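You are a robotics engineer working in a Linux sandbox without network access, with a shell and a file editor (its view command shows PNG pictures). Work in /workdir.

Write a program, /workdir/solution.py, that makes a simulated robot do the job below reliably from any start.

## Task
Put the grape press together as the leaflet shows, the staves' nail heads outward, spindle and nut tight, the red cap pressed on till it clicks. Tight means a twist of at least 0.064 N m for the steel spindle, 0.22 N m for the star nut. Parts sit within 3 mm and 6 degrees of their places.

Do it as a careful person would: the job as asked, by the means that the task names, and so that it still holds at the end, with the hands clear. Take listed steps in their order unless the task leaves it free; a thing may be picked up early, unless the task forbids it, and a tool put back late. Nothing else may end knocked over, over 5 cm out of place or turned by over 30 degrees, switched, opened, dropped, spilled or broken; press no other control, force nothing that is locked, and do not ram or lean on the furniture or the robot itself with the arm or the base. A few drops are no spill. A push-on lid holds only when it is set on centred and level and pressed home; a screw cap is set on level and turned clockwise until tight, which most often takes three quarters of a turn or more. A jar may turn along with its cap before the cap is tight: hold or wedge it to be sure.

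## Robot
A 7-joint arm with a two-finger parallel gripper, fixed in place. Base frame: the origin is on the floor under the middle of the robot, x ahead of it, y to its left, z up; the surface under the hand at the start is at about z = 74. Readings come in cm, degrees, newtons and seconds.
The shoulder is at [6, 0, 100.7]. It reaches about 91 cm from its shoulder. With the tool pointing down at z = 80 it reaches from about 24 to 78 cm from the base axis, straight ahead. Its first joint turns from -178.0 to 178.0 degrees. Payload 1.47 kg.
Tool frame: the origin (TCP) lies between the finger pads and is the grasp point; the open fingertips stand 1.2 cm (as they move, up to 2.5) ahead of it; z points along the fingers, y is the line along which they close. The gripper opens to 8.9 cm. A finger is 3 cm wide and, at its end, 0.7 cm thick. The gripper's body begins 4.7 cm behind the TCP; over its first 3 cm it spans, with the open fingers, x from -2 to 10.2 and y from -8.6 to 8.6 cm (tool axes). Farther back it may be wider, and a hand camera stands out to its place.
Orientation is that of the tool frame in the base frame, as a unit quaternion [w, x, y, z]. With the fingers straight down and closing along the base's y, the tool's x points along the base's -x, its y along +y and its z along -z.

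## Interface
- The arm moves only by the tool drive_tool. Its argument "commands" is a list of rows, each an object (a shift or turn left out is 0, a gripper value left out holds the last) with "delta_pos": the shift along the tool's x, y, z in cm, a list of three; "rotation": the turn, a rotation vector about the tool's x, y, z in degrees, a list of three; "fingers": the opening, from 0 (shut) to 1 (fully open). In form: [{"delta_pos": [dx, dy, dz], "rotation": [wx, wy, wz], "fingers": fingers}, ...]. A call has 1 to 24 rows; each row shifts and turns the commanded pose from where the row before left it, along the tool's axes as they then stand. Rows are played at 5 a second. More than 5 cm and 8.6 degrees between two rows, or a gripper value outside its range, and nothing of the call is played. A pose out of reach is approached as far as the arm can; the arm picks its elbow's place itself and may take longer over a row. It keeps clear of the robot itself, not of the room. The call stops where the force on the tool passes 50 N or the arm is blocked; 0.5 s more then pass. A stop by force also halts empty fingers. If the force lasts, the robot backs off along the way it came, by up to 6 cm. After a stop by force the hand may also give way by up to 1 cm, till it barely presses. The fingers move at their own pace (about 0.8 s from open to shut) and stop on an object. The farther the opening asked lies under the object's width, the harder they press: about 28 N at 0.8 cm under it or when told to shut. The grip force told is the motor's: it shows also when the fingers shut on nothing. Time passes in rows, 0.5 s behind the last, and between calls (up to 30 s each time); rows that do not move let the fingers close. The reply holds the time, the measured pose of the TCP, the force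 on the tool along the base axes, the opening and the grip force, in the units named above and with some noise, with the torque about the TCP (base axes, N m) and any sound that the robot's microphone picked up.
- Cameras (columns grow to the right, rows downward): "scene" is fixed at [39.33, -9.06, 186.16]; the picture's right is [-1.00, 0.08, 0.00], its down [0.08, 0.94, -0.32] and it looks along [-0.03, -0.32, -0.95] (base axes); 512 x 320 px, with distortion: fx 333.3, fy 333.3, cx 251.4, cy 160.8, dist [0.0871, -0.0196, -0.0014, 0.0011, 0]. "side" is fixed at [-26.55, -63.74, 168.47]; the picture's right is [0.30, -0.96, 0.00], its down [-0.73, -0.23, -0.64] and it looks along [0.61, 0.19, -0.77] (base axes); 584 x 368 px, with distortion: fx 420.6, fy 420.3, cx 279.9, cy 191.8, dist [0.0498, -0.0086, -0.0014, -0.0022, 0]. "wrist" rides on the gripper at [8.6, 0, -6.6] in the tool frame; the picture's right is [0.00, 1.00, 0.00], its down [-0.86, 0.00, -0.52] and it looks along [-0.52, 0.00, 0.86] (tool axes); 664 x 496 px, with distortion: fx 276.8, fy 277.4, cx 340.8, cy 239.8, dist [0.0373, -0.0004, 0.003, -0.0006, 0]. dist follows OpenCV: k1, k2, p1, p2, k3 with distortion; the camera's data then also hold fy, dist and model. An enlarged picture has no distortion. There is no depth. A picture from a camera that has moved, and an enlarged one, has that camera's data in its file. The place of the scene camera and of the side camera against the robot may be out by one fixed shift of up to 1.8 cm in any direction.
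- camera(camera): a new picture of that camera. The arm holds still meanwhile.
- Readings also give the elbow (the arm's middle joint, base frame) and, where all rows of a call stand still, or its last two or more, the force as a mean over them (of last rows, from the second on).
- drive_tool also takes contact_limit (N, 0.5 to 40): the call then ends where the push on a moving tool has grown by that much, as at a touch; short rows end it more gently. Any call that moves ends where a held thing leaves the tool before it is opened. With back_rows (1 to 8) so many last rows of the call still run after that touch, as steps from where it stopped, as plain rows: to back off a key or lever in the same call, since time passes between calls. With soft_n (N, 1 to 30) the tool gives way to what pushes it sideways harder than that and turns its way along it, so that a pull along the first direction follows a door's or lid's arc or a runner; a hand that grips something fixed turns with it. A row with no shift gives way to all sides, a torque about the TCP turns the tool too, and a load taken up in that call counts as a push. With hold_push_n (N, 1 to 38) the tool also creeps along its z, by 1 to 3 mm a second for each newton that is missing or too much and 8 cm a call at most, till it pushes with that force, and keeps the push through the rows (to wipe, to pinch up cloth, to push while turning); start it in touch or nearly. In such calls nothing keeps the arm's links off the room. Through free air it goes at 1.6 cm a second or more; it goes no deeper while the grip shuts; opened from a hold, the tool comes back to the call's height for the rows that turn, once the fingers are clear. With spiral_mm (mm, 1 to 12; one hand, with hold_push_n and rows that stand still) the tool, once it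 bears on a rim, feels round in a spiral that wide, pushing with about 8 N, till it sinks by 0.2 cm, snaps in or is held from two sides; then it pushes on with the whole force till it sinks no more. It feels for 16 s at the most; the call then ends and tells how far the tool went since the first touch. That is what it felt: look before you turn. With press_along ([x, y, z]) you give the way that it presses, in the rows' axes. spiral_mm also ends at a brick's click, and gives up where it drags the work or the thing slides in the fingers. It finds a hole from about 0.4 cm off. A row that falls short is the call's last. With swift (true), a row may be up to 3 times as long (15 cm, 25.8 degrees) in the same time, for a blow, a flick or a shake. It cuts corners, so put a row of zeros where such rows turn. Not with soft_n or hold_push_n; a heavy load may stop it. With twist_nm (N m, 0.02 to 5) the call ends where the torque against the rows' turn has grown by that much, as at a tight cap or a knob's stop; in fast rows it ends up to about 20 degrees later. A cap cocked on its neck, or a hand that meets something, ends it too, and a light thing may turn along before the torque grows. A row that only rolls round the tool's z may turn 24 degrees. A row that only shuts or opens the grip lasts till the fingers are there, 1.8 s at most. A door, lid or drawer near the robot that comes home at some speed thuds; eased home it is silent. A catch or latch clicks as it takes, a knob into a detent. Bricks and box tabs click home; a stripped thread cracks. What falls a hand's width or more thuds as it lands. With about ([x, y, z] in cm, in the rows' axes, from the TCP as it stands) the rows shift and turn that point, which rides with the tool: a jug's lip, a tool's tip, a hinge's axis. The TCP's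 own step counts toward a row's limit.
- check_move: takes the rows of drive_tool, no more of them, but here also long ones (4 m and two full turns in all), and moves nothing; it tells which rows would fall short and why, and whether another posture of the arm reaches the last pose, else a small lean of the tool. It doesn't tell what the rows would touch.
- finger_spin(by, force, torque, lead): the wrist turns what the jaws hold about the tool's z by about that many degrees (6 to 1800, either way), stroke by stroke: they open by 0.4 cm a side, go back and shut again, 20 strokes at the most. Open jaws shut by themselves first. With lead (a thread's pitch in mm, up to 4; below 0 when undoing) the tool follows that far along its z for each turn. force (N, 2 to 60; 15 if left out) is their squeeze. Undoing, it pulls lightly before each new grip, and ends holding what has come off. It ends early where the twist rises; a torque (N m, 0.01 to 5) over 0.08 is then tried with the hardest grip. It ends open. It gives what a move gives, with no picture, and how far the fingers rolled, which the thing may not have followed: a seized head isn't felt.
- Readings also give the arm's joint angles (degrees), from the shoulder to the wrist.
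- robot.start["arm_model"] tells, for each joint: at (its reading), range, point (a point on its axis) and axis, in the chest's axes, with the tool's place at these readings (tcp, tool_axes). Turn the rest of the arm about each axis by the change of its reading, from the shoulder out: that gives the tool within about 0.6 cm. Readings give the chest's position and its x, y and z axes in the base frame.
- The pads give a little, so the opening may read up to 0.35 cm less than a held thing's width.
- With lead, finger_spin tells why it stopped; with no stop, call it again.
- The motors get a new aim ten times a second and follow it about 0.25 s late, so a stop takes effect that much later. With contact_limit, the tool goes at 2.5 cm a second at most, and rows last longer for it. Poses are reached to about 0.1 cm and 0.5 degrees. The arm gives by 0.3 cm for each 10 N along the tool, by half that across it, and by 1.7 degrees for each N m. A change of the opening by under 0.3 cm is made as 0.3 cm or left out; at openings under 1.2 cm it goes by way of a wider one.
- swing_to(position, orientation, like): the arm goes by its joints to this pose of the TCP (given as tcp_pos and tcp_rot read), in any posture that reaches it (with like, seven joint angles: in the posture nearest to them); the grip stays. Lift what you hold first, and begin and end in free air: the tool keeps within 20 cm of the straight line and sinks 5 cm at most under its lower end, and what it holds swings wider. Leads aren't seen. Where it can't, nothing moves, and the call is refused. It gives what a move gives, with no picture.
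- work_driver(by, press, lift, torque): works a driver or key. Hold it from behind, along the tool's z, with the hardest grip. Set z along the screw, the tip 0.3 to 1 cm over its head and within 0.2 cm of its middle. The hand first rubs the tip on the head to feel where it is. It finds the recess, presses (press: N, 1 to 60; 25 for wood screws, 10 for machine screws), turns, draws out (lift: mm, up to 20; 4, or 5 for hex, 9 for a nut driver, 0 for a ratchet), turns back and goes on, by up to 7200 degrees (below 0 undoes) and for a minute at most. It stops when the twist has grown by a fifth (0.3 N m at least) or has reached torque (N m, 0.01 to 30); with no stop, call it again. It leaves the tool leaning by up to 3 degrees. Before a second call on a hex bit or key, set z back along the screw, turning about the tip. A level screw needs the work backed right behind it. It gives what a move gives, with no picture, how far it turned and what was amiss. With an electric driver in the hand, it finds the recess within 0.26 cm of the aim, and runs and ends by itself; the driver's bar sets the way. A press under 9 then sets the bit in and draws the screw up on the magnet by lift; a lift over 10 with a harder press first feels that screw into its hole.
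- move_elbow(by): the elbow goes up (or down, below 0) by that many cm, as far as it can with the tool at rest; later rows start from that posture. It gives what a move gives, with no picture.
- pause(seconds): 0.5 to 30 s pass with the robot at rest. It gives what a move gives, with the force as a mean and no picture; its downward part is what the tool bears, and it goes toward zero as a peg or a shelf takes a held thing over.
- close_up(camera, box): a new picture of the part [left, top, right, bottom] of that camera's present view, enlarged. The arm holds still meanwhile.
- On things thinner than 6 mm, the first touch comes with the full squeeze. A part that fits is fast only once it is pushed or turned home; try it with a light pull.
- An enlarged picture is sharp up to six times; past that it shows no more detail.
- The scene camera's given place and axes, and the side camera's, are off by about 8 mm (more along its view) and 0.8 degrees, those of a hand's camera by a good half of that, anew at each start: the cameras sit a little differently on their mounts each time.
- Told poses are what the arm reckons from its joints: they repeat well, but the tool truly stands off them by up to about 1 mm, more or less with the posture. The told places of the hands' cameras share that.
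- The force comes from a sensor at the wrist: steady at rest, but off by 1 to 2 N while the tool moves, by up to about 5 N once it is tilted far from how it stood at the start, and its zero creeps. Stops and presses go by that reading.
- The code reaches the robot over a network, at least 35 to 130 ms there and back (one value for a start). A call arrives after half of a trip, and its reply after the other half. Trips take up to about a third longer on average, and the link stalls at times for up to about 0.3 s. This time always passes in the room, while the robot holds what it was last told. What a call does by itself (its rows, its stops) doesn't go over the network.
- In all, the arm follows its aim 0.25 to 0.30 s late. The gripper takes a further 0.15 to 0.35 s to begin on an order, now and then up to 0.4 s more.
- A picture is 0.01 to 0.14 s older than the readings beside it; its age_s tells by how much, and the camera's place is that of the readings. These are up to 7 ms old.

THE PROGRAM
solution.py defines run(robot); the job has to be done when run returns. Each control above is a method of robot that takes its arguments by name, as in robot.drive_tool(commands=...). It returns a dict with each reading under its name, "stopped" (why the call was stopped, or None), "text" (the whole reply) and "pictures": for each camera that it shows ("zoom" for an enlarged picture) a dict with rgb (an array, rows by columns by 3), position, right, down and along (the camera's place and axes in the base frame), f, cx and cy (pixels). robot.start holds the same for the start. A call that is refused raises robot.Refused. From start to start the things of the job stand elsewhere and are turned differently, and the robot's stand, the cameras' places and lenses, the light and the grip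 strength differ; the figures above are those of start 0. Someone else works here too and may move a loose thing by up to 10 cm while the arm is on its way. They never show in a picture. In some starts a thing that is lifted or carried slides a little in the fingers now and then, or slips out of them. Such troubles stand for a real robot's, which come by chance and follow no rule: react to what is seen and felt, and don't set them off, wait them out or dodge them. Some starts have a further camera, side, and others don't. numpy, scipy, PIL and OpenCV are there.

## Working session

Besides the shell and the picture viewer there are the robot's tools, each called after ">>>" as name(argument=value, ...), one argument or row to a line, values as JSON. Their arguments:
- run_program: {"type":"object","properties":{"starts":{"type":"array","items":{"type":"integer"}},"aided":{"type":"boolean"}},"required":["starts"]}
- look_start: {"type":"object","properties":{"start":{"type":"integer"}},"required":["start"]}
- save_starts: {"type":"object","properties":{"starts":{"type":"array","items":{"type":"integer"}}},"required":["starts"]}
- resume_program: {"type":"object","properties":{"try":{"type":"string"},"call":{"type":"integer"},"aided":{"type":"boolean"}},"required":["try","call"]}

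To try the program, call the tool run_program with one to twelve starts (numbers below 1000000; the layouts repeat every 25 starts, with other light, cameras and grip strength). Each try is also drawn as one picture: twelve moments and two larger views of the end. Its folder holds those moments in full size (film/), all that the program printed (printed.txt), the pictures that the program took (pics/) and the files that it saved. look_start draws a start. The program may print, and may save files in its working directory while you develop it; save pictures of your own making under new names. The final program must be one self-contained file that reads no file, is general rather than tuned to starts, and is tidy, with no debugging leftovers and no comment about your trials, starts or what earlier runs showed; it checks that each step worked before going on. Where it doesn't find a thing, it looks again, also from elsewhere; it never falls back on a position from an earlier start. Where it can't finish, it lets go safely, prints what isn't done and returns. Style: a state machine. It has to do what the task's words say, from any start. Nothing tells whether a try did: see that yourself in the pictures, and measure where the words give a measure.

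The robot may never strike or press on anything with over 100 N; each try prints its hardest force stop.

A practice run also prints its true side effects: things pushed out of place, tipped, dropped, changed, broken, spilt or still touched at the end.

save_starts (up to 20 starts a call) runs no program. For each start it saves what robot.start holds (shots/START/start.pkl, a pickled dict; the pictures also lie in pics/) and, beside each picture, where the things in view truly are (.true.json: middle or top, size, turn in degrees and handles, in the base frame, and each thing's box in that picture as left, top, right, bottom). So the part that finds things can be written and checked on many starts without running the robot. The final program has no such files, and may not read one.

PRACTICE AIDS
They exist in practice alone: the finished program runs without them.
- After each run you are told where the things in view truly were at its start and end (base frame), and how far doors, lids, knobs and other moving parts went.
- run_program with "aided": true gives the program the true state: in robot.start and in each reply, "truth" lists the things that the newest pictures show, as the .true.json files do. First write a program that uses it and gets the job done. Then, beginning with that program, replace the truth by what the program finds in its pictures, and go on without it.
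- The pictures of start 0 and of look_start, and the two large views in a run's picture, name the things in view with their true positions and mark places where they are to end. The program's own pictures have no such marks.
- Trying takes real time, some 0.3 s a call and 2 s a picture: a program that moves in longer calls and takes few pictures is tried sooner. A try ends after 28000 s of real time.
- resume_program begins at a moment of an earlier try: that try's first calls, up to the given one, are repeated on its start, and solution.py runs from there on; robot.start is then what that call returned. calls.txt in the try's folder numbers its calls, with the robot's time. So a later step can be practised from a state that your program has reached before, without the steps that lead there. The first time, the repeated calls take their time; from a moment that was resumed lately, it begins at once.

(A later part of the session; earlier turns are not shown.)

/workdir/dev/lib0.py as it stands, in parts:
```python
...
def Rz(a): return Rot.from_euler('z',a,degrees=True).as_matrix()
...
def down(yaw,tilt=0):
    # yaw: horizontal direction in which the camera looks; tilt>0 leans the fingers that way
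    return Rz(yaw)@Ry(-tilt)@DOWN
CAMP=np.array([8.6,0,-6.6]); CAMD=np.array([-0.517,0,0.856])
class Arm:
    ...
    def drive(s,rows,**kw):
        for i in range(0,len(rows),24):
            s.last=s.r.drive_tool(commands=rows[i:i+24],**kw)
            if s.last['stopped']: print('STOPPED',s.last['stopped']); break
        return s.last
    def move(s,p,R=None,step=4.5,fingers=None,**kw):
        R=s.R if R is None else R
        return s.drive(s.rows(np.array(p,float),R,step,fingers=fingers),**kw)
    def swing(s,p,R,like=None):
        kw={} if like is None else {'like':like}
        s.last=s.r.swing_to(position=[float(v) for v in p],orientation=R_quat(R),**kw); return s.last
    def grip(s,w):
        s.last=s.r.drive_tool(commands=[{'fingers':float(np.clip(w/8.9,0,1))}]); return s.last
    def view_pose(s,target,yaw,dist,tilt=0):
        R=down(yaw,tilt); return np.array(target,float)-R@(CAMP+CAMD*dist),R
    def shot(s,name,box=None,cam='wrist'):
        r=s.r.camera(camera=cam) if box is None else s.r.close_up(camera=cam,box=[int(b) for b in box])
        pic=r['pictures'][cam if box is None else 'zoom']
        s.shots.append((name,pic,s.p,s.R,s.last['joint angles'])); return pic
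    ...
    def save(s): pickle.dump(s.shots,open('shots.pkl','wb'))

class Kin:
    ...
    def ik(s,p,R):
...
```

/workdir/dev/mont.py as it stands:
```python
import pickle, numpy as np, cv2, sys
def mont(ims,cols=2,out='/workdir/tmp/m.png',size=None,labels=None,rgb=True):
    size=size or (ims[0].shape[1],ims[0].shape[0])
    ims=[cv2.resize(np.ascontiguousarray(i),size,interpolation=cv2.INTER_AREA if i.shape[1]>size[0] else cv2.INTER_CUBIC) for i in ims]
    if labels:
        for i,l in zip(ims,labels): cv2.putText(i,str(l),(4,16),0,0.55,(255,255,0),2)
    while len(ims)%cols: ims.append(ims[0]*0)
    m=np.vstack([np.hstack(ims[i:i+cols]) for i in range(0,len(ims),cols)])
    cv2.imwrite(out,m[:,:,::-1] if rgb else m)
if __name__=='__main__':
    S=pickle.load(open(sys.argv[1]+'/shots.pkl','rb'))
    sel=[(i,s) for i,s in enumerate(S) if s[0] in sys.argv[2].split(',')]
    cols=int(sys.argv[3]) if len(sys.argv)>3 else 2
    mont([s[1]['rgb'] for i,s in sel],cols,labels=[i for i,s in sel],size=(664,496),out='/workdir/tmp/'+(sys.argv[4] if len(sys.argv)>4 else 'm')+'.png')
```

```bash
cd /workdir/dev; cat > p0_head.py <<'EOF'
"""Assembles the grape press, step by step as its leaflet shows.

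Lengths are in cm, angles in degrees, poses are 4x4 matrices in the base frame.
"""
import cv2
import numpy as np
from scipy import ndimage
from scipy.spatial.transform import Rotation

TABLE = 74.0


# ---------------------------------------------------------------- poses

def pose(p=(0, 0, 0), R=np.eye(3)):
    T = np.eye(4)
    T[:3, :3], T[:3, 3] = R, p
    return T


def shift(x=0.0, y=0.0, z=0.0):
    return pose((x, y, z))


def turn(x=0.0, y=0.0, z=0.0):
    return pose(R=Rotation.from_rotvec([x, y, z], degrees=True).as_matrix())


def flat(x, y, z, yaw=0.0):
    """The pose of a thing that stands upright."""
    return shift(x, y, z) @ turn(z=yaw)


def nudge(d):
    """A small motion from three shifts and a rotation vector."""
    return pose(d[:3], Rotation.from_rotvec(d[3:6], degrees=True).as_matrix())


def inv(T):
    return pose(-T[:3, :3].T @ T[:3, 3], T[:3, :3].T)


def apply(T, P):
    return np.asarray(P, float) @ T[:3, :3].T + T[:3, 3]


def rotvec(T):
    return Rotation.from_matrix(T[:3, :3]).as_rotvec(degrees=True)


def yaw_of(T):
    return np.degrees(np.arctan2(T[1, 0] - T[0, 1], T[0, 0] + T[1, 1]))


def tilt_of(T):
    return np.degrees(np.arccos(np.clip(T[2, 2], -1, 1)))


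def wrap(a, period=360.0):
    return (a + period / 2) % period - period / 2


def unit(v):
    return v / np.maximum(np.linalg.norm(v, axis=-1, keepdims=True), 1e-12)


EOF
cat > p1_mesh.py <<'EOF'
# ---------------------------------------------------------------- meshes

def loft(rings, capped=True):
    """A solid through rings of points, each anticlockwise seen from the next ring's side."""
    V = np.concatenate(rings).astype(float)
    n, F = len(rings[0]), []
    for k in range(len(rings) - (1 if capped else 0)):
        a, b = k * n, (k + 1) % len(rings) * n
        for i in range(n):
            j = (i + 1) % n
            F += [(a + i, a + j, b + j), (a + i, b + j, b + i)]
    if capped:
        m, last = len(V), len(V) - n
        V = np.vstack([V, V[:n].mean(0), V[last:].mean(0)])
        F += [(m, (i + 1) % n, i) for i in range(n)]
        F += [(m + 1, last + i, last + (i + 1) % n) for i in range(n)]
    return V, np.array(F)


def level(xy, z):
    return np.c_[np.asarray(xy, float), np.full(len(xy), z)]


def circle(r, n, phase=0.0):
    a = np.radians(phase) + np.arange(n) * 2 * np.pi / n
    return r * np.c_[np.cos(a), np.sin(a)]


def rect(x0, x1, y0, y1):
    return np.array([(x0, y0), (x1, y0), (x1, y1), (x0, y1)], float)


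def prism(xy, z0, z1):
    return loft([level(xy, z0), level(xy, z1)])


def box(x0, x1, y0, y1, z0, z1):
    return prism(rect(x0, x1, y0, y1), z0, z1)


def lathe(profile, n=36, phase=0.0, hollow=False):
    """A turned solid from (radius, height) pairs: up the outside and, if hollow, down the inside."""
    return loft([level(circle(r, n, phase), z) for r, z in profile], capped=not hollow)


def moved(solid, T):
    return apply(T, solid[0]), solid[1]


class Mesh:
    """Triangles with their edges. The solids in `blank` hide other edges but show none."""

    def __init__(self, solids, blank=()):
        V, F, sharp_faces = [], [], sum(len(f) for _, f in solids)
        for v, f in list(solids) + list(blank):
            F.append(f + sum(len(w) for w in V))
            V.append(v)
        self.V, self.F = np.vstack(V), np.vstack(F)
        A, B, C = self.V[self.F.T]
        self.N = unit(np.cross(B - A, C - A))
        sides = {}
        for k, f in enumerate(self.F[:sharp_faces].tolist()):
            for i in range(3):
                sides.setdefault((min(f[i], f[i - 1]), max(f[i], f[i - 1])), []).append(k)
        self.E = np.array(list(sides), int).reshape(-1, 2)
        self.EF = np.array(list(sides.values()), int).reshape(-1, 2)
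        self.crease = (self.N[self.EF[:, 0]] * self.N[self.EF[:, 1]]).sum(1) < 0.85

    def edges(self, eye):
        """The edges that show from a point, and which of them are outlines."""
        front = ((eye - self.V[self.F[:, 0]]) * self.N).sum(1) > 0
        a, b = front[self.EF.T]
        keep = (a != b) | (a & b & self.crease)
        return self.E[keep], (a != b)[keep]

    def hides(self, eye, P, margin=0.06):
        """Which of the points the mesh hides from the eye."""
        A, B, C = self.V[self.F.T] - eye
        front = (A * self.N).sum(1) < 0
        A, B, C, N = A[front], B[front], C[front], self.N[front]
        reach = np.linalg.norm(P - eye, axis=1)
        D = (P - eye) / reach[:, None]
        hit = (D @ np.cross(A, B).T <= 0) & (D @ np.cross(B, C).T <= 0) & (D @ np.cross(C, A).T <= 0)
        i, k = np.nonzero(hit)
        depth = (A[k] * N[k]).sum(1) / np.minimum((D[i] * N[k]).sum(1), -1e-9)
        hidden = np.zeros(len(P), bool)
        hidden[i[depth < reach[i] - margin]] = True
        return hidden


EOF
cat > p3_view.py <<'EOF'
# ---------------------------------------------------------------- pictures and edge fitting

MOUNT = pose((8.64, 0, -6.64), np.array([[0, -0.8557, -0.5175], [1, 0, 0], [0, -0.5175, 0.8557]]))


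class View:
    """A picture with its lens, the camera's pose and, for the wrist camera, the tool's pose."""

    def __init__(self, pic, tcp=None, mount=MOUNT, opening=8.9):
        self.rgb = pic["rgb"]
        self.soft = cv2.GaussianBlur(np.sqrt(self.rgb.astype(np.float32) + 8) * 16, (0, 0), 0.9)
        self.h, self.w = self.rgb.shape[:2]
        self.f = np.array([pic["f"], pic.get("fy", pic["f"])], float)
        self.c = np.array([pic["cx"], pic["cy"]], float)
        self.dist = np.array(pic.get("dist", np.zeros(5)), float)
        axes = np.array([pic["right"], pic["down"], pic["along"]], float).T
        self.cam = pose(pic["position"], Rotation.from_matrix(axes).as_matrix())
        self.tool, self.opening = None, opening
        if tcp is not None:
            self.tool = pose(tcp, Rotation.from_matrix(axes @ MOUNT[:3, :3].T).as_matrix())
            self.cam = self.tool @ mount

    def pixels(self, Q):
        """Pixel places of points given in the camera's axes."""
        xy = Q[..., :2] / np.maximum(Q[..., 2:], 1e-3)
        k1, k2, p1, p2, _ = self.dist
        x, y = np.clip(xy[..., 0], -3, 3), np.clip(xy[..., 1], -3, 3)
        r2 = x * x + y * y
        g = 1 + k1 * r2 + k2 * np.minimum(r2, 2) ** 2
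        xd = x * g + 2 * p1 * x * y + p2 * (r2 + 2 * x * x)
        yd = y * g + 2 * p2 * x * y + p1 * (r2 + 2 * y * y)
        return np.stack([xd, yd], -1) * self.f + self.c

    def project(self, P):
        return self.pixels(apply(inv(self.cam), P))

    def inside(self, uv, margin=2):
        return ((uv >= margin) & (uv <= np.array([self.w, self.h]) - 1 - margin)).all(-1)

    def on_level(self, uv, z):
        """Where the rays through pixels meet the level z."""
        K = np.array([[self.f[0], 0, self.c[0]], [0, self.f[1], self.c[1]], [0, 0, 1]])
        xy = cv2.undistortPoints(np.array(uv, float).reshape(-1, 1, 2), K, self.dist)[:, 0]
        d = np.c_[xy, np.ones(len(xy))] @ self.cam[:3, :3].T
        return self.cam[:3, 3] + d * ((z - self.cam[2, 3]) / np.minimum(d[:, 2:], -1e-3))

    def sample(self, image, uv):
        uv = uv.astype(np.float32)
        return cv2.remap(image, uv[..., 0], uv[..., 1], cv2.INTER_LINEAR, borderMode=cv2.BORDER_REPLICATE)


class Trace:
    """Points along the visible edges of a mesh in one view, and where the picture shows those edges."""

    def __init__(self, view, mesh, T, covers=(), most=500):
        """T is the mesh's pose in the camera's axes; covers are (mesh, pose) pairs in the same axes."""
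        self.view = view
        eye = inv(T)[:3, 3]
        E, outline = mesh.edges(eye)
        ends = apply(T, mesh.V[E])
        px = view.pixels(ends)
        length = np.linalg.norm(px[:, 1] - px[:, 0], axis=1) * (ends[..., 2].min(1) > 1)
        count = np.ceil(length / max(5.0, length.sum() / (2 * most)) - 0.25).astype(int)
        k = np.repeat(np.arange(len(E)), count)
        t = ((np.arange(len(k)) - np.repeat(np.cumsum(count) - count, count) + 0.5) / count[k])[:, None]
        P = mesh.V[E[k, 0]] * (1 - t) + mesh.V[E[k, 1]] * t
        Q = apply(T, P)
        ok = view.inside(view.pixels(Q), 4)
        ok[ok] = ~mesh.hides(eye, P[ok])
        for other, U in covers:
            ok[ok] = ~other.hides(inv(U)[:3, 3], apply(inv(U), Q[ok]))
        k = k[ok]
        self.E, self.t, self.P, self.outline = E[k], t[ok], P[ok], outline[k]
        self.uv = view.pixels(Q[ok])
        self.along = unit(px[k, 1] - px[k, 0])
        self.across = self.along[:, ::-1] * (1, -1)
        self.scale = view.f[0] / np.median(Q[ok, 2]) if ok.any() else 1.0

    def search(self, reach):
        """Finds the nearest clear edge within `reach` cm across each point."""
        self.reach = max(2.5, reach * self.scale)
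        n = int(np.ceil(self.reach)) + 2
        self.found, self.weight = self.uv.copy(), np.zeros(len(self.uv))
        if not len(self.uv):
            return self
        steps = np.arange(-n, n + 1)
        line = self.uv[:, None] + steps[None, :, None] * self.across[:, None]
        tone = sum(self.view.sample(self.view.soft, line + s * self.along[:, None]) for s in (-1.5, 0, 1.5)) / 3
        g = np.linalg.norm(tone[:, 2:] - tone[:, :-2], axis=2) / 2
        left, mid, right = g[:, :-2], g[:, 1:-1], g[:, 2:]
        offset = steps[2:-2] + 0.5 * (right - left) / np.maximum(2 * mid - left - right, 1e-6)
        peak = (mid > left) & (mid >= right) & (mid > 1.6)
        merit = np.where(peak, np.sqrt(np.minimum(mid, 14)) * np.exp(-2 * np.clip(offset / self.reach, -3, 3) ** 2), 0)
        rows, best = np.arange(len(merit)), merit.argmax(1)
        hit = merit[rows, best] > 0
        self.found = self.uv + np.where(hit, offset[rows, best], 0)[:, None] * self.across
        self.weight = hit * np.minimum(mid[rows, best] / 8, 1)
        return self

    def errors(self, T):
        return ((self.view.pixels(apply(T, self.P)) - self.found) * self.across).sum(1)


def fit_edges(sigma, scene, reaches, most=500):
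    """Fits parameters, zero at first and spread by sigma, so that meshes match the pictures' edges.

    scene(x) lists (view, mesh, pose in the camera's axes, covers). Returns x, the share of
    matching edge points for each entry, and the spread of x.
    """
    sigma = np.asarray(sigma, float)
    x, free = np.zeros(len(sigma)), np.nonzero(sigma)[0]
    for reach in reaches:
        traces = [Trace(*entry, most=most).search(reach) for entry in scene(x)]
        weight = np.concatenate([t.weight for t in traces])
        width = np.concatenate([np.full(len(t.weight), max(0.6, t.reach / 4)) for t in traces])

        def errors(y):
            return np.concatenate([t.errors(entry[2]) for t, entry in zip(traces, scene(y))])

        e = errors(x)
        J = np.stack([(errors(x + 1e-3 * (np.arange(len(x)) == i)) - e) / 1e-3 for i in free], 1)
        step = np.zeros(len(free))
        for _ in range(5):
            w = 0.15 * weight / (1 + ((e + J @ step) / width) ** 2) ** 2 / width ** 2
            H = J.T @ (J * w[:, None]) + np.diag(sigma[free] ** -2.0)
            step = -np.linalg.solve(H, J.T @ (w * e) + x[free] / sigma[free] ** 2)
        x[free] += step
    spread = np.zeros(len(x))
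    spread[free] = np.sqrt(np.diag(np.linalg.inv(H)))
    shares = [float(((np.abs(t.errors(entry[2])) < max(1.2, 0.04 * t.scale)) & (t.weight > 0)).sum() / max(len(t.P), 25))
              for t, entry in zip(traces, scene(x))]
    return x, shares, spread


EOF
cat > dv.py <<'EOF'
import sys,pickle,os
D='/workdir/dev/'
for _f in sorted(os.listdir(D)):
    if _f[0]=='p' and _f[1].isdigit() and _f.endswith('.py'): exec(compile(open(D+_f).read(),D+_f,'exec'))
from mont import mont
np.set_printoptions(precision=3,suppress=True,linewidth=200)
def load(run,mount=MOUNT):
    S=pickle.load(open(f'/workdir/runs/{run}/shots.pkl','rb'))
    V=[View(s[1],s[2],mount) for s in S]
    for v,s in zip(V,S): v.name=s[0]
    return V
def overlay(v,items,k=1,crop=None,covers=()):
    im=cv2.resize(v.rgb,None,fx=k,fy=k,interpolation=cv2.INTER_CUBIC)
    for mesh,T in items:
        t=Trace(v,mesh,inv(v.cam)@T,covers,most=1500)
        for u,a in zip(t.uv,t.along):
            p=(u+0.5)*k-0.5
            cv2.line(im,tuple(np.int32((p-a*k*0.7)*16)),tuple(np.int32((p+a*k*0.7)*16)),(0,255,255),1,cv2.LINE_AA,4)
    return im
def fit_shape(build,par,free,groups,mount_sigma=0,reaches=(.4,.3,.2,.12,.08,.05,.04,.04),verbose=True,psig=(1,1,0,0,0,5)):
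    """groups: list of dict(views, T, name); build(name,par)->Mesh"""
    from scipy.optimize import least_squares
    ng=len(groups); x=np.zeros(len(free)+6*ng+6)
    sig=np.r_[[0.3]*len(free),np.concatenate([g.get('sig',psig) for g in groups]),np.ones(6)*mount_sigma]
    fr=np.nonzero(sig)[0]
    def state(x):
        p=dict(par); p.update({k:par[k]+x[i] for i,k in enumerate(free)})
        out=[];cache={}
        for gi,g in enumerate(groups):
            if g['name'] not in cache: cache[g['name']]=build(g['name'],p)
            m=cache[g['name']]; T=g['T']@nudge(x[len(free)+6*gi:])
            for v in g['views']: out.append((v,m,inv(v.cam@nudge(x[-6:]))@T))
        return p,out
    for reach in reaches:
        tr=[Trace(*e,most=800).search(reach) for e in state(x)[1]]
        def err(x):
            o=[]
            for t,(v,m,T) in zip(tr,state(x)[1]):
                t.P=m.V[t.E[:,0]]*(1-t.t)+m.V[t.E[:,1]]*t.t; o.append(t.errors(T))
            return np.concatenate(o)
        e=err(x); J=np.stack([(err(x+1e-3*(np.arange(len(x))==i))-e)/1e-3 for i in fr],1)
        wt=np.concatenate([t.weight for t in tr]); wd=np.concatenate([np.full(len(t.weight),max(.8,t.reach/3)) for t in tr]); st=np.zeros(len(fr))
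        for _ in range(6):
            w=.15*wt/(1+((e+J@st)/wd)**2)**2/wd**2
            H=J.T@(J*w[:,None])+np.diag(sig[fr]**-2.); st=-np.linalg.solve(H,J.T@(w*e)+x[fr]/sig[fr]**2)
        x[fr]+=st
    sp=np.zeros(len(x)); sp[fr]=np.sqrt(np.diag(np.linalg.inv(H)))
    e=err(x); p=state(x)[0]
    if verbose:
        print('inl',np.mean((abs(e)<1.2)&(wt>0)),'med',np.median(abs(e[wt>0])))
        print({k:(round(float(p[k]),3),round(float(sp[i]),3)) for i,k in enumerate(free)})
    Ts=[g['T']@nudge(x[len(free)+6*gi:]) for gi,g in enumerate(groups)]
    if verbose:
        for T in Ts: print(T[:3,3],round(yaw_of(T),2),round(tilt_of(T),2))
        if mount_sigma: print('mount',x[-6:],sp[-6:])
    return p,Ts,x[-6:]
EOF
cat > m1.py <<'EOF'
from dv import *
V=load('006_start4')
def build(n,p):
    if n=='plate': return Mesh([lathe([(p['pr'],0),(p['pr'],p['ph'])],48)])
    if n=='grid': return Mesh([lathe([(p['gr'],0),(p['gr'],p['gh'])],48),lathe([(p['hr'],1),(p['hr'],p['hh']),(p['hi'],p['hh']),(p['hi'],1)],32,hollow=True)])
par=dict(pr=2.7,ph=1,gr=4.6,gh=1.4,hr=1.1,hh=3.4,hi=.6)
G=[dict(name='plate',T=flat(39.7,-1.6,74),views=[v for v in V if v.name=='plate']),dict(name='grid',T=flat(67.6,-23.6,74),views=[v for v in V if v.name=='grid'])]
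p,Ts,m=fit_shape(build,par,[],G,.5,reaches=(1,1,.6,.4))
for g,T in zip(G,Ts): g['T']=T
M=MOUNT@nudge(m)
for v in V: v.cam=v.tool@M
for g in G: g['sig']=(1,1,.3,0,0,0)
p,Ts,m=fit_shape(build,par,list(par),G,.5)
M=M@nudge(m); print(M)
for v in V: v.cam=v.tool@M
np.save('../tmp/M4.npy',M)
mont([overlay(v,[(build(g['name'],p),T)]) for g,T in zip(G,Ts) for v in g['views']],4,size=(480,360))
EOF
time python3 m1.py
```

```text
inl 0.5032894736842105 med 1.1917127697208598
{}
[39.764 -1.552 74.   ] 0.06 0.0
[ 67.723 -23.595  74.   ] 0.09 0.0
mount [0.008 0.239 0.558 0.514 0.065 0.017] [0.179 0.153 0.077 0.312 0.368 0.445]
inl 0.9269212635549269 med 0.29613018804341606
{'pr': (2.703, 0.03), 'ph': (0.937, 0.012), 'gr': (4.553, 0.05), 'gh': (1.51, 0.022), 'hr': (1.069, 0.014), 'hh': (3.257, 0.038), 'hi': (0.628, 0.011)}
[39.775 -1.568 73.993] 0.06 0.0
[ 67.7   -23.597  74.029] 0.09 0.0
mount [ 0.073 -0.008  0.206 -0.008 -0.15   0.333] [0.059 0.034 0.304 0.071 0.122 0.166]
[[-0.006 -0.86  -0.51   8.049]
 [ 1.    -0.006 -0.001  0.081]
 [-0.002 -0.51   0.86  -6.105]
 [ 0.     0.     0.     1.   ]]
real	0m2.803s
user	0m1.860s
sys	0m0.638s
```

View /workdir/tmp/m.png

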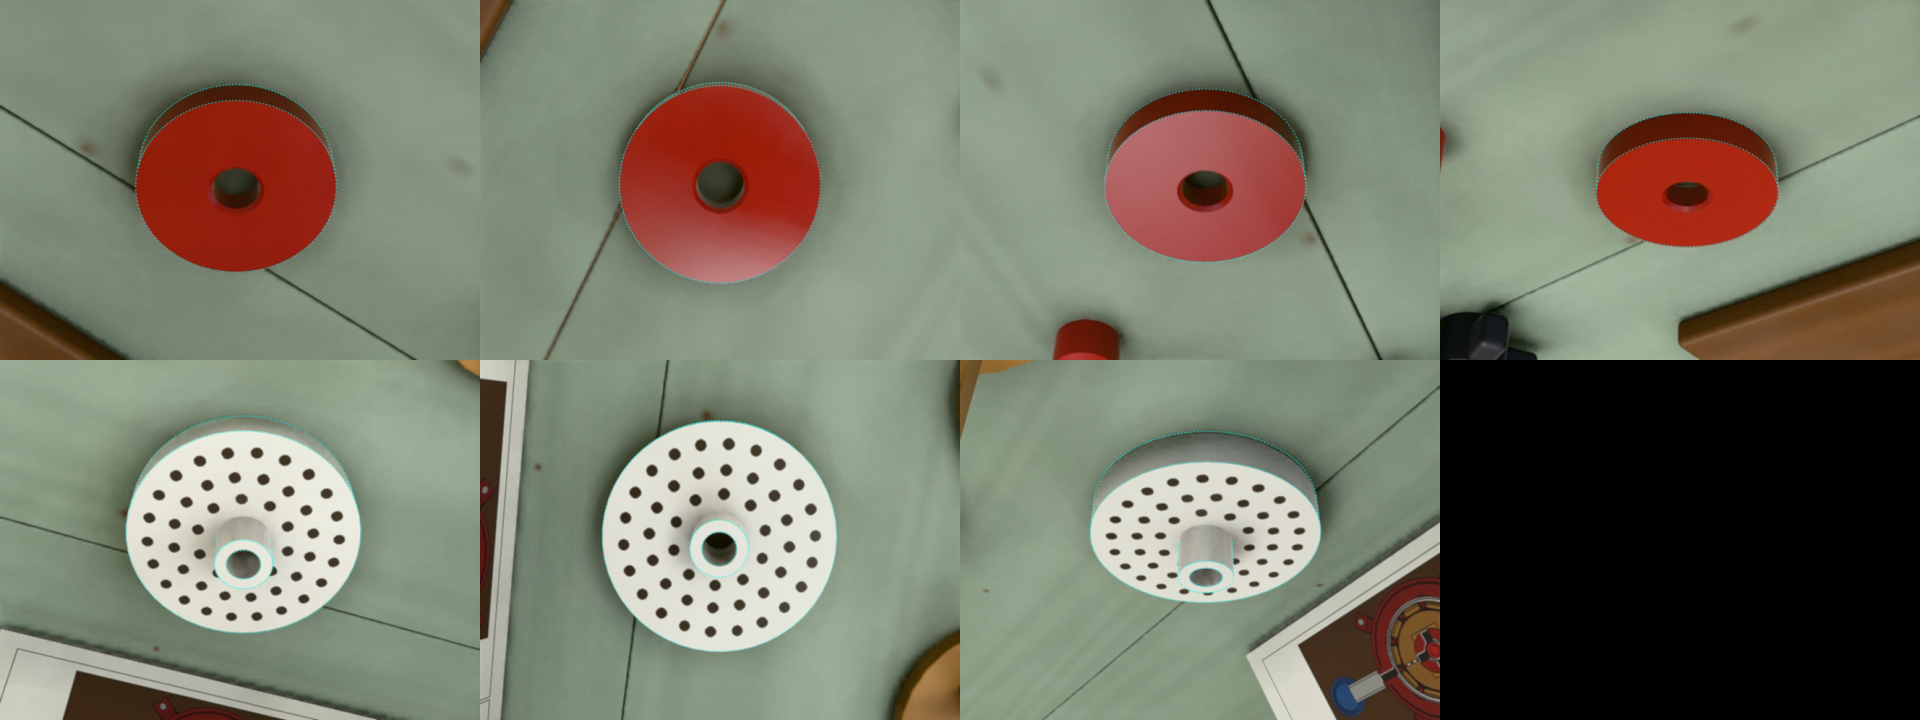

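```bash
cd /workdir/dev; cat > m2.py <<'EOF'
from dv import *
from scipy.optimize import least_squares
M=np.load('../tmp/M4.npy')
V=load('006_start4',M)
# table-plane orthophotos: matches through SIFT on the rectified plane
res=14
orth=[]
sift=cv2.SIFT_create(1500,contrastThreshold=0.008)
for v in V:
    xs=np.arange(25,95,1/res); ys=np.arange(-45,55,1/res)
    P=np.stack(np.meshgrid(xs,ys,indexing='ij'),-1); P=np.dstack([P,np.full(P.shape[:2],74.)])
    Q=apply(inv(v.cam),P); uv=v.pixels(Q); ok=v.inside(uv,6)&(Q[...,2]>1)&(Q[...,2]<60)
    sc=v.f[0]/30/res
    im=v.sample(cv2.GaussianBlur(v.rgb,(0,0),max(.3,sc*.4)),uv).astype(int)
    green=(im[...,1]>im[...,0]*1.04)&(im[...,1]>im[...,2]*1.04)&ok
    green=cv2.erode(cv2.morphologyEx(green.astype(np.uint8),cv2.MORPH_CLOSE,np.ones((9,9))),np.ones((21,21)))
    g=im[...,1].astype(np.uint8)
    kp,de=sift.detectAndCompute(g,green)
    pts=np.array([k.pt for k in kp]).reshape(-1,2); 
    W=np.c_[25+pts[:,1]/res,-45+pts[:,0]/res,np.full(len(pts),74.)]
    orth.append((W,de,v.project(W)))
pairs=[]
for i in range(len(V)):
    for j in range(i):
        if orth[i][1] is None or orth[j][1] is None or np.linalg.norm(V[i].cam[:3,3]-V[j].cam[:3,3])<1: continue
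        if len(orth[i][0])<2 or len(orth[j][0])<2: continue
        for m in cv2.BFMatcher().knnMatch(orth[i][1],orth[j][1],k=2):
            a,b=m[0].queryIdx,m[0].trainIdx
            if m[0].distance<260 and np.linalg.norm(orth[i][0][a]-orth[j][0][b])<.6: pairs.append((i,j,*orth[i][2][a],*orth[j][2][b]))
pairs=np.array(pairs); print(len(pairs))
pickle.dump(pairs,open('../tmp/pairs.pkl','wb'))
I=pairs[:,0].astype(int);J=pairs[:,1].astype(int)
def rays(idx,uv):
    o=np.zeros((len(idx),3))
    for k,v in enumerate(V):
        s=idx==k
        if s.any():
            K=np.array([[v.f[0],0,v.c[0]],[0,v.f[1],v.c[1]],[0,0,1]])
            o[s]=np.c_[cv2.undistortPoints(uv[s].reshape(-1,1,2).copy(),K,v.dist)[:,0],np.ones(s.sum())]
    return o
ri,rj=rays(I,pairs[:,2:4]),rays(J,pairs[:,4:6])
TT=np.array([v.tool for v in V])
def f(x):
    C=TT@(M@nudge(x))
    def hit(i,r):
        d=np.einsum('nij,nj->ni',C[i,:3,:3],r); return C[i,:3,3]+d*((74+x[6]-C[i,2,3])/d[:,2])[:,None]
    return (hit(I,ri)-hit(J,rj))[:,:2].ravel()
r=least_squares(f,np.zeros(7),loss='cauchy',f_scale=.05)
print(r.x,np.median(abs(r.fun)),np.sqrt(np.diag(np.linalg.inv(r.jac.T@r.jac)))*.05)
print(M@nudge(r.x)); np.save('../tmp/M4b.npy',M@nudge(r.x))
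EOF
time python3 m2.py
```

```text
1325
[ 0.007 -0.095 -0.924 -0.263  0.037 -0.017  0.   ] 0.08743603264091249 [0.01  0.011 0.015 0.014 0.017 0.012 0.011]
[[-0.005 -0.858 -0.514  8.602]
 [ 1.    -0.006 -0.001  0.09 ]
 [-0.002 -0.514  0.858 -6.851]
 [ 0.     0.     0.     1.   ]]
real	0m29.890s
user	0m31.389s
sys	0m4.116s
```

```bash
cd /workdir/dev; cat >> dv.py <<'EOF'
def ortho(v,T,x0,x1,y0,y1,res=40,grid=1):
    xs=np.arange(x0,x1,1/res); ys=np.arange(y1,y0,-1/res)
    P=np.dstack([*np.meshgrid(xs,ys),np.zeros((len(ys),len(xs)))])
    im=v.sample(v.rgb,v.project(apply(T,P))).copy()
    if grid:
        for x in np.arange(np.ceil(x0),x1,grid):
            for y in np.arange(np.ceil(y0),y1,grid):
                cv2.circle(im,(int((x-x0)*res),int((y1-y)*res)),2 if (x==0 or y==0) else 1,(0,255,255) if x%5 or y%5 else (255,255,0),-1)
    return im
def tri(obs):
    A=np.zeros((3,3));b=np.zeros(3)
    for v,uv in obs:
        d=unit(v.on_level([uv],0)[0]-v.cam[:3,3]); Pm=np.eye(3)-np.outer(d,d); A+=Pm;b+=Pm@v.cam[:3,3]
    p=np.linalg.solve(A,b); return p,[np.round(v.project(p)-uv,1) for v,uv in obs]
EOF
cat > m3.py <<'EOF'
from dv import *
M=np.load('../tmp/M4b.npy')
V=load('006_start4',M)
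print(tri([(V[1],(333,248)),(V[3],(1001-664,249)),(V[5],(332,748-496+1)),(V[7],(998-664,745-496+1))]))
print('bolt',tri([(V[1],(370,42)),(V[3],(1162-664,238)),(V[7],(827-664,628-496+1))]))
print('wedge',tri([(V[1],(339,160)),(V[3],(1107-664,240))]))
print('sock',tri([(V[1],(222,94)),(V[3],(1129-664,122))]))
print('ring',tri([(V[3],(1173-664,68)),(V[7],(797-664,727-496))]))
print('rack hole',tri([(V[13],(471,210)),(V[15],(1028-664,367)),(V[17],(1524-1328,160)),(V[19],(367,586-496))]))
print('spin top',tri([(V[50],(242*1.398,281*1.398)),(V[51],((717-475)*1.398,227*1.398)),(V[52],((1183-950)*1.398,309*1.398))]))
c=tri([(V[1],(333,248)),(V[3],(1001-664,249)),(V[5],(332,748-496+1)),(V[7],(998-664,745-496+1))])[0]
mont([ortho(V[3],flat(c[0],c[1],82.4,-94),-11,13,-11,11,36),ortho(V[9],flat(c[0],c[1],75.2,-94),-3,21,-11,11,36)],2)
EOF
time python3 m3.py
```

```text
(array([57.93 , 11.397, 80.988]), [array([-0.2,  0.8]), array([-0.9,  0.1]), array([-0.2,  0.2]), array([-1.3, -0.8])])
bolt (array([49.635,  4.119, 76.201]), [array([-0.2, -0.3]), array([-2.3,  0.6]), array([-2.6,  0.2])])
wedge (array([53.957,  6.756, 82.38 ]), [array([-0.4, -0.1]), array([-0.1,  0.4])])
sock (array([57.223,  0.814, 79.761]), [array([-1.4, -0.5]), array([-0.4,  1.3])])
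ring (array([56.955, -4.562, 75.198]), [array([-1.7,  0.4]), array([-1.5,  0.2])])
rack hole (array([42.314, 39.219, 76.033]), [array([-0.7, -0.1]), array([-0.7,  0.6]), array([-0.3,  0.5]), array([-0.4, -0.6])])
spin top (array([ 43.181, -27.546,  89.872]), [array([-0.6,  1.3]), array([ 0.8, -0.7]), array([-0.9, -0.8])])
real	0m1.450s
user	0m0.978s
sys	0m0.564s
```

View /workdir/tmp/m.png

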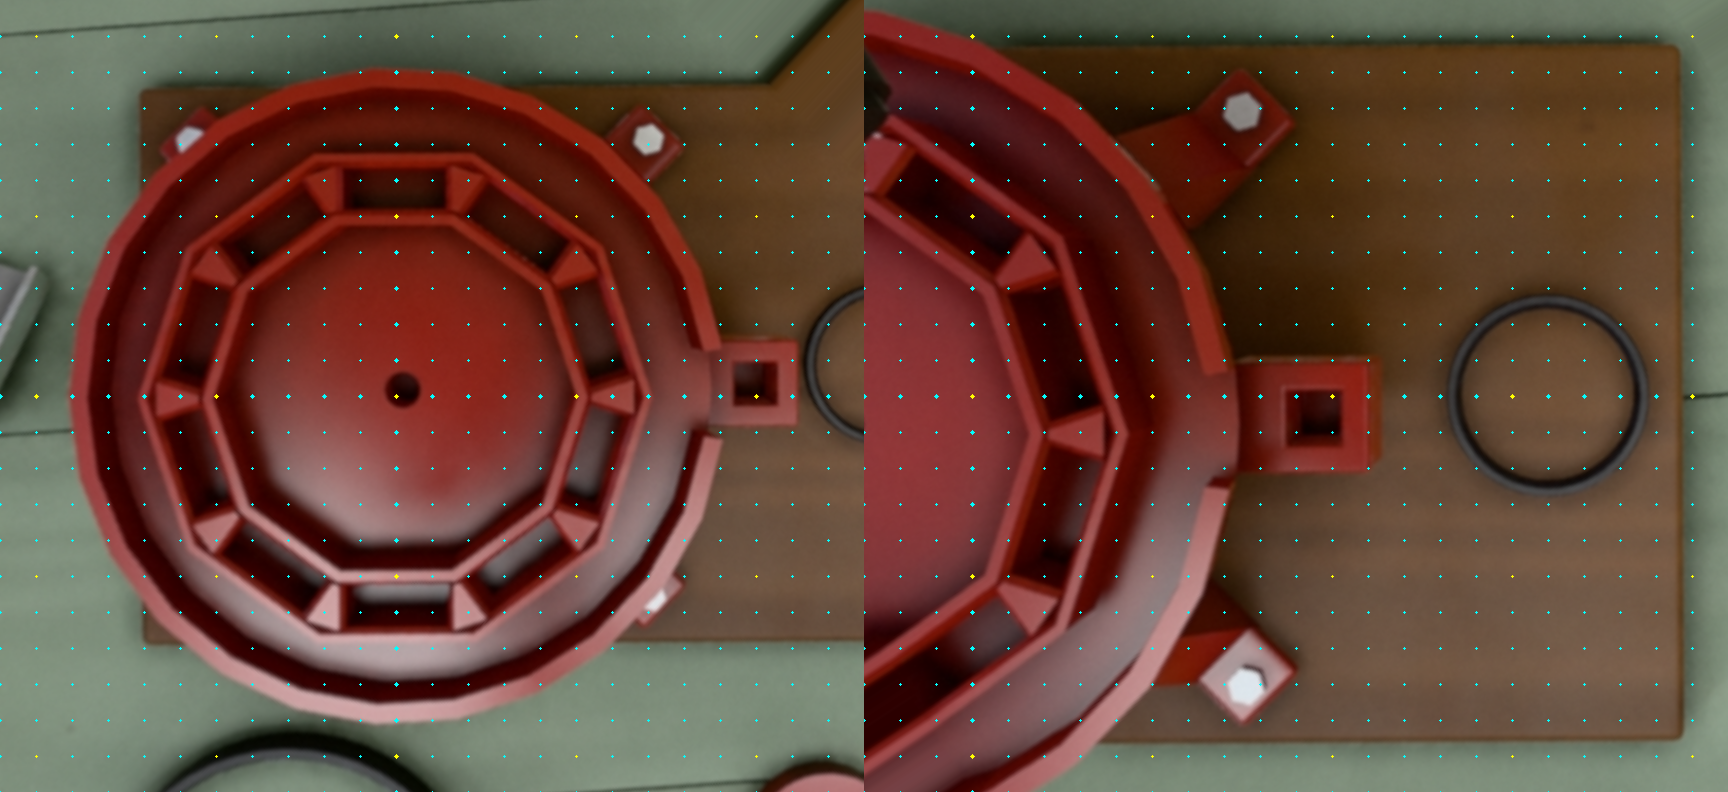

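```bash
cd /workdir/dev; cat >> lib0.py <<'EOF'
def goto(a,k,p,R,zs=100):
    p=np.array(p,float)
    q,e=k.ik(p,R)
    if e>1e-2 or np.any(q<k.lim[:,0]+3) or np.any(q>k.lim[:,1]-3):
        print('no ik',p,q,e); return False
    try:
        if a.p[2]<zs-1: a.move([a.p[0],a.p[1],zs])
        hi=np.array([p[0],p[1],max(p[2],zs)])
        q,e=k.ik(hi,R)
        a.swing(hi,R,[float(v) for v in q])
        if p[2]<zs: a.move(p,R)
        a.drive([{}])
    except a.r.Refused as ex:
        print('refused',ex); return False
    return True
def zoom_at(a,name,P,k,cam='wrist'):
    if cam=='wrist':
        Q=a.R.T@(np.array(P,float)-a.p)-CAMP; x=np.array([Q[1],Q@np.array([-.856,0,-.517])])/(Q@CAMD)*277+[340,240]; W,H=664,496
    else:
        pic=a.r.start['pictures'][cam]; Q=np.array(P,float)-pic['position']; x=np.array([Q@pic['right'],Q@pic['down']])/(Q@pic['along'])*pic['f']+[pic['cx'],pic['cy']]; H,W=pic['rgb'].shape[:2]
    w,h=W/2/k,H/2/k; x=np.clip(x,[w,h],[W-w,H-h])
    return a.shot(name,[x[0]-w,x[1]-h,x[0]+w,x[1]+h],cam)
EOF
cat > e1.py <<'EOF'
def run(robot):
    a=Arm(robot); k=Kin(robot.start)
    print([x for x in robot.camera(camera='wrist')]); print(robot.close_up(camera='wrist',box=[0,0,664,496]))
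    C=np.array([57.93,11.4,0]); P=lambda x,y,z: C+Rz(-94)@np.array([x,y,0])+[0,0,z]
    for yaw,tilt in ((86,-10),(176,10),(266,0)):
        p,R=a.view_pose(P(2,0,82),yaw,20,tilt)
        if goto(a,k,p,R,95):
            a.shot('pan_full')
            for t in (P(0,5.7,82),P(0,-5.7,82),P(-5.4,1.8,82),P(10.6,0,80)): zoom_at(a,'pand',t,4.5)
            zoom_at(a,'pand',P(0,0,81),6)
    for yaw,tilt in ((100,15),(150,0),(280,15)):
        p,R=a.view_pose([47.5,38.5,81],yaw,20,tilt)
        if goto(a,k,p,R,95):
            a.shot('rack_full'); zoom_at(a,'stave',[47,41,80],2.8); zoom_at(a,'stave',[47.9,36.1,80],2.8)
    for yaw in (100,145,190,235,280):
        goto(a,k,[40,-5,95],down(yaw),95)
        for w in (8.9,4,1.2):
            a.grip(w); print(yaw,w,a.last['gripper_width'])
            zoom_at(a,'grip',a.p+[0,0,5],2.6,'side')
            if yaw==100: a.shot('fing'); a.shot('fing',[170,248,510,496])
    p=a.p
    for i in range(6):
        a.drive([{}]); print('zero',a.p-p,a.last['tcp_rot'])
    for i in range(8):
        a.drive([{'delta_pos':[0.03,0,0]}]); print('x.03',np.round(a.R.T@(a.p-p),3),a.last['tcp_rot'])
    for i in range(6):
        a.drive([{'delta_pos':[0,0,2*(-1)**i]}]); print('z',np.round(a.R.T@(a.p-p),3),a.last['tcp_rot'])
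    a.save()
EOF
cat lib0.py e1.py > ../solution.py
```

```text
(no output)
```

>>> run_program(
  starts=[4],
  aided=true,
)

```text
start 4: the program ran to its end; ended at 101 s after 119 calls; force stops 0; side effects: none; picture: runs/007_start4/film.png
truly, at the start (base frame, cm): press pan middle [57.5, 6.4, 78.3], turned -94.0 degrees; oak stave middle [47.0, 41.0, 79.2], turned -80.0 degrees; oak stave middle [51.9, 41.9, 79.2], turned -80.0 degrees; oak stave middle [56.8, 42.8, 79.2], turned -80.0 degrees; oak stave middle [61.7, 43.7, 79.2], turned -80.0 degrees; oak stave middle [66.7, 44.6, 79.2], turned -80.0 degrees; oak stave middle [47.9, 36.1, 79.2], turned -80.0 degrees; oak stave middle [52.8, 37.0, 79.2], turned -80.0 degrees; oak stave middle [57.7, 37.9, 79.2], turned -80.0 degrees; oak stave middle [62.6, 38.8, 79.2], turned -80.0 degrees; oak stave middle [67.6, 39.7, 79.2], turned -80.0 degrees; drain grid middle [67.6, -23.6, 75.7], turned -87.0 degrees; iron hoop middle [38.2, 17.5, 74.7], turned -86.0 degrees; pressing board middle [54.7, -19.2, 78.0], turned -157.0 degrees; pressing board middle [56.0, -32.8, 78.0], turned -123.0 degrees; thrust plate middle [39.7, -1.6, 74.5], turned -75.0 degrees
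truly, at the end (base frame, cm): press pan middle [57.5, 6.4, 78.3], turned -94.0 degrees; oak stave middle [47.0, 41.0, 79.2], turned -80.0 degrees; oak stave middle [51.9, 41.9, 79.2], turned -80.0 degrees; oak stave middle [56.8, 42.8, 79.2], turned -80.0 degrees; oak stave middle [61.7, 43.7, 79.2], turned -80.0 degrees; oak stave middle [66.7, 44.6, 79.2], turned -80.0 degrees; oak stave middle [47.9, 36.1, 79.2], turned -80.0 degrees; oak stave middle [52.8, 37.0, 79.2], turned -80.0 degrees; oak stave middle [57.7, 37.9, 79.2], turned -80.0 degrees; oak stave middle [62.6, 38.8, 79.2], turned -80.0 degrees; oak stave middle [67.6, 39.7, 79.2], turned -80.0 degrees; drain grid middle [67.6, -23.6, 75.7], turned -87.0 degrees; iron hoop middle [38.2, 17.5, 74.7], turned -86.0 degrees; pressing board middle [54.7, -19.2, 78.0], turned -157.0 degrees; pressing board middle [56.0, -32.8, 78.0], turned -123.0 degrees; thrust plate middle [39.7, -1.6, 74.5], turned -75.0 degrees
oom': {'position': array([ 32.54,  21.65, 108.5 ]), 'right': array([0.0016, 1.    , 0.0015]), 'down': array([ 0.8553, -0.0022,  0.5181]), 'along': array([ 5.181e-01,  4.000e-04, -8.553e-01]), 'f': 286.5, 'cx': 339.2, 'cy': 242.9, 'age_s': 0.088, 'rgb': array([[[ 93,  78,  63],
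        [ 92,  78,  63],
        [ 92,  78,  64],
        ...,
        [144, 135, 122],
        [145, 135, 121],
        [144, 135, 120]],

       [[121,  96,  73],
        [120,  96,  73],
        [120,  96,  73],
        ...,
        [145, 135, 122],
        [146, 136, 122],
        [145, 136, 122]],

       [[149, 113,  83],
        [148, 113,  83],
        [148, 113,  82],
        ...,
        [145, 135, 122],
        [146, 136, 122],
        [146, 136, 122]],

       ...,

       [[ 55,  47,  38],
        [ 38,  31,  23],
        [ 23,  16,   9],
        ...,
        [ 15,  11,  11],
        [ 16,  12,  11],
        [ 16,  12,  11]],

       [[ 22,  15,  10],
        [ 19,  12,   7],
        [ 18,  11,   7],
        ...,
        [ 17,  13,  13],
        [ 17,  13,  12],
        [ 16,  12,  12]],

       [[ 13,   7,   5],
        [ 15,   8,   5],
        [ 17,  10,   7],
        ...,
        [ 16,  12,  12],
        [ 16,  11,  12],
        [ 15,  11,  12]]], shape=(498, 664, 3), dtype=uint8)}}}
100 8.9 8.87
100 4 4.03
100 1.2 1.24
145 8.9 8.87
145 4 3.96
145 1.2 1.15
190 8.9 8.87
190 4 3.96
190 1.2 1.15
235 8.9 8.87
235 4 4.0
235 1.2 1.21
280 8.9 8.87
280 4 4.0
280 1.2 1.21
zero [0. 0. 0.] [-0.001, 0.643, 0.765, -0.001]
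zero [0. 0. 0.] [-0.001, 0.643, 0.765, -0.001]
zero [0. 0. 0.] [-0.001, 0.643, 0.765, -0.001]
zero [0. 0. 0.] [-0.001, 0.643, 0.765, -0.001]
zero [0. 0. 0.] [-0.001, 0.643, 0.765, -0.001]
zero [0. 0. 0.] [-0.001, 0.643, 0.765, -0.001]
x.03 [0. 0. 0.] [-0.001, 0.643, 0.765, -0.001]
x.03 [0.12  0.011 0.01 ] [-0.001, 0.643, 0.765, -0.001]
x.03 [0.1   0.007 0.01 ] [-0.001, 0.643, 0.765, -0.001]
x.03 [0.1   0.007 0.01 ] [-0.001, 0.643, 0.765, -0.001]
x.03 [0.1   0.007 0.01 ] [-0.001, 0.643, 0.765, -0.001]
x.03 [0.2   0.015 0.02 ] [-0.001, 0.643, 0.765, -0.001]
x.03 [0.2   0.015 0.02 ] [-0.001, 0.643, 0.765, -0.001]
x.03 [0.191 0.013 0.02 ] [-0.001, 0.643, 0.765, -0.001]
z [0.219 0.011 2.08 ] [-0.001, 0.643, 0.765, 0.0]
z [0.271 0.017 0.03 ] [0.0, 0.643, 0.765, 0.0]
z [ 0.261 -0.04   2.03 ] [-0.001, 0.643, 0.765, -0.001]
z [ 0.257 -0.016  0.03 ] [0.0, 0.643, 0.765, 0.0]
z [0.25  0.006 2.03 ] [-0.001, 0.643, 0.765, 0.0]
z [ 0.258 -0.026  0.07 ] [0.0, 0.643, 0.765, 0.0]
```

```bash
cd /workdir; head -c 600 runs/007_start4/printed.txt; python3 dev/mont.py runs/007_start4 pand 5 a; python3 dev/mont.py runs/007_start4 grip 5 b; python3 dev/mont.py runs/007_start4 stave,fing 4 c; python3 -c "
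import cv2
for n in 'abc':
    i=cv2.imread(f'tmp/{n}.png'); cv2.imwrite(f'tmp/{n}.png',cv2.resize(i,None,fx=1900/i.shape[1],fy=1900/i.shape[1],interpolation=cv2.INTER_AREA))"
```

```text
['stopped', 'text', 'taken', 'truth', 'pictures']
{'stopped': None, 'text': '1.04 times; it has an f, cx and cy of its own', '1.04 times; it has an f, cx and cy of its own': '', 'truth': [{'name': 'press pan', 'centre': [57.5, 6.4, 78.3], 'size': [29.8, 19.6, 8.6], 'yaw': -94.0, 'tilt': 0, 'foot_top_z': [74.0, 82.6]}, {'name': 'oak stave', 'centre': [47.0, 41.0, 79.2], 'size': [2.8, 1.1, 8.8], 'yaw': -80.0, 'tilt': 0, 'foot_top_z': [74.8, 83.6]}, {'name': 'oak stave', 'centre': [51.9, 41.9, 79.2], 'size': [2.8, 1.1, 8.8], 'yaw': -80.0, 'tilt': 0, 'foot_top_z': [74.8, 83.6]}, {'name': 'oak stav
```

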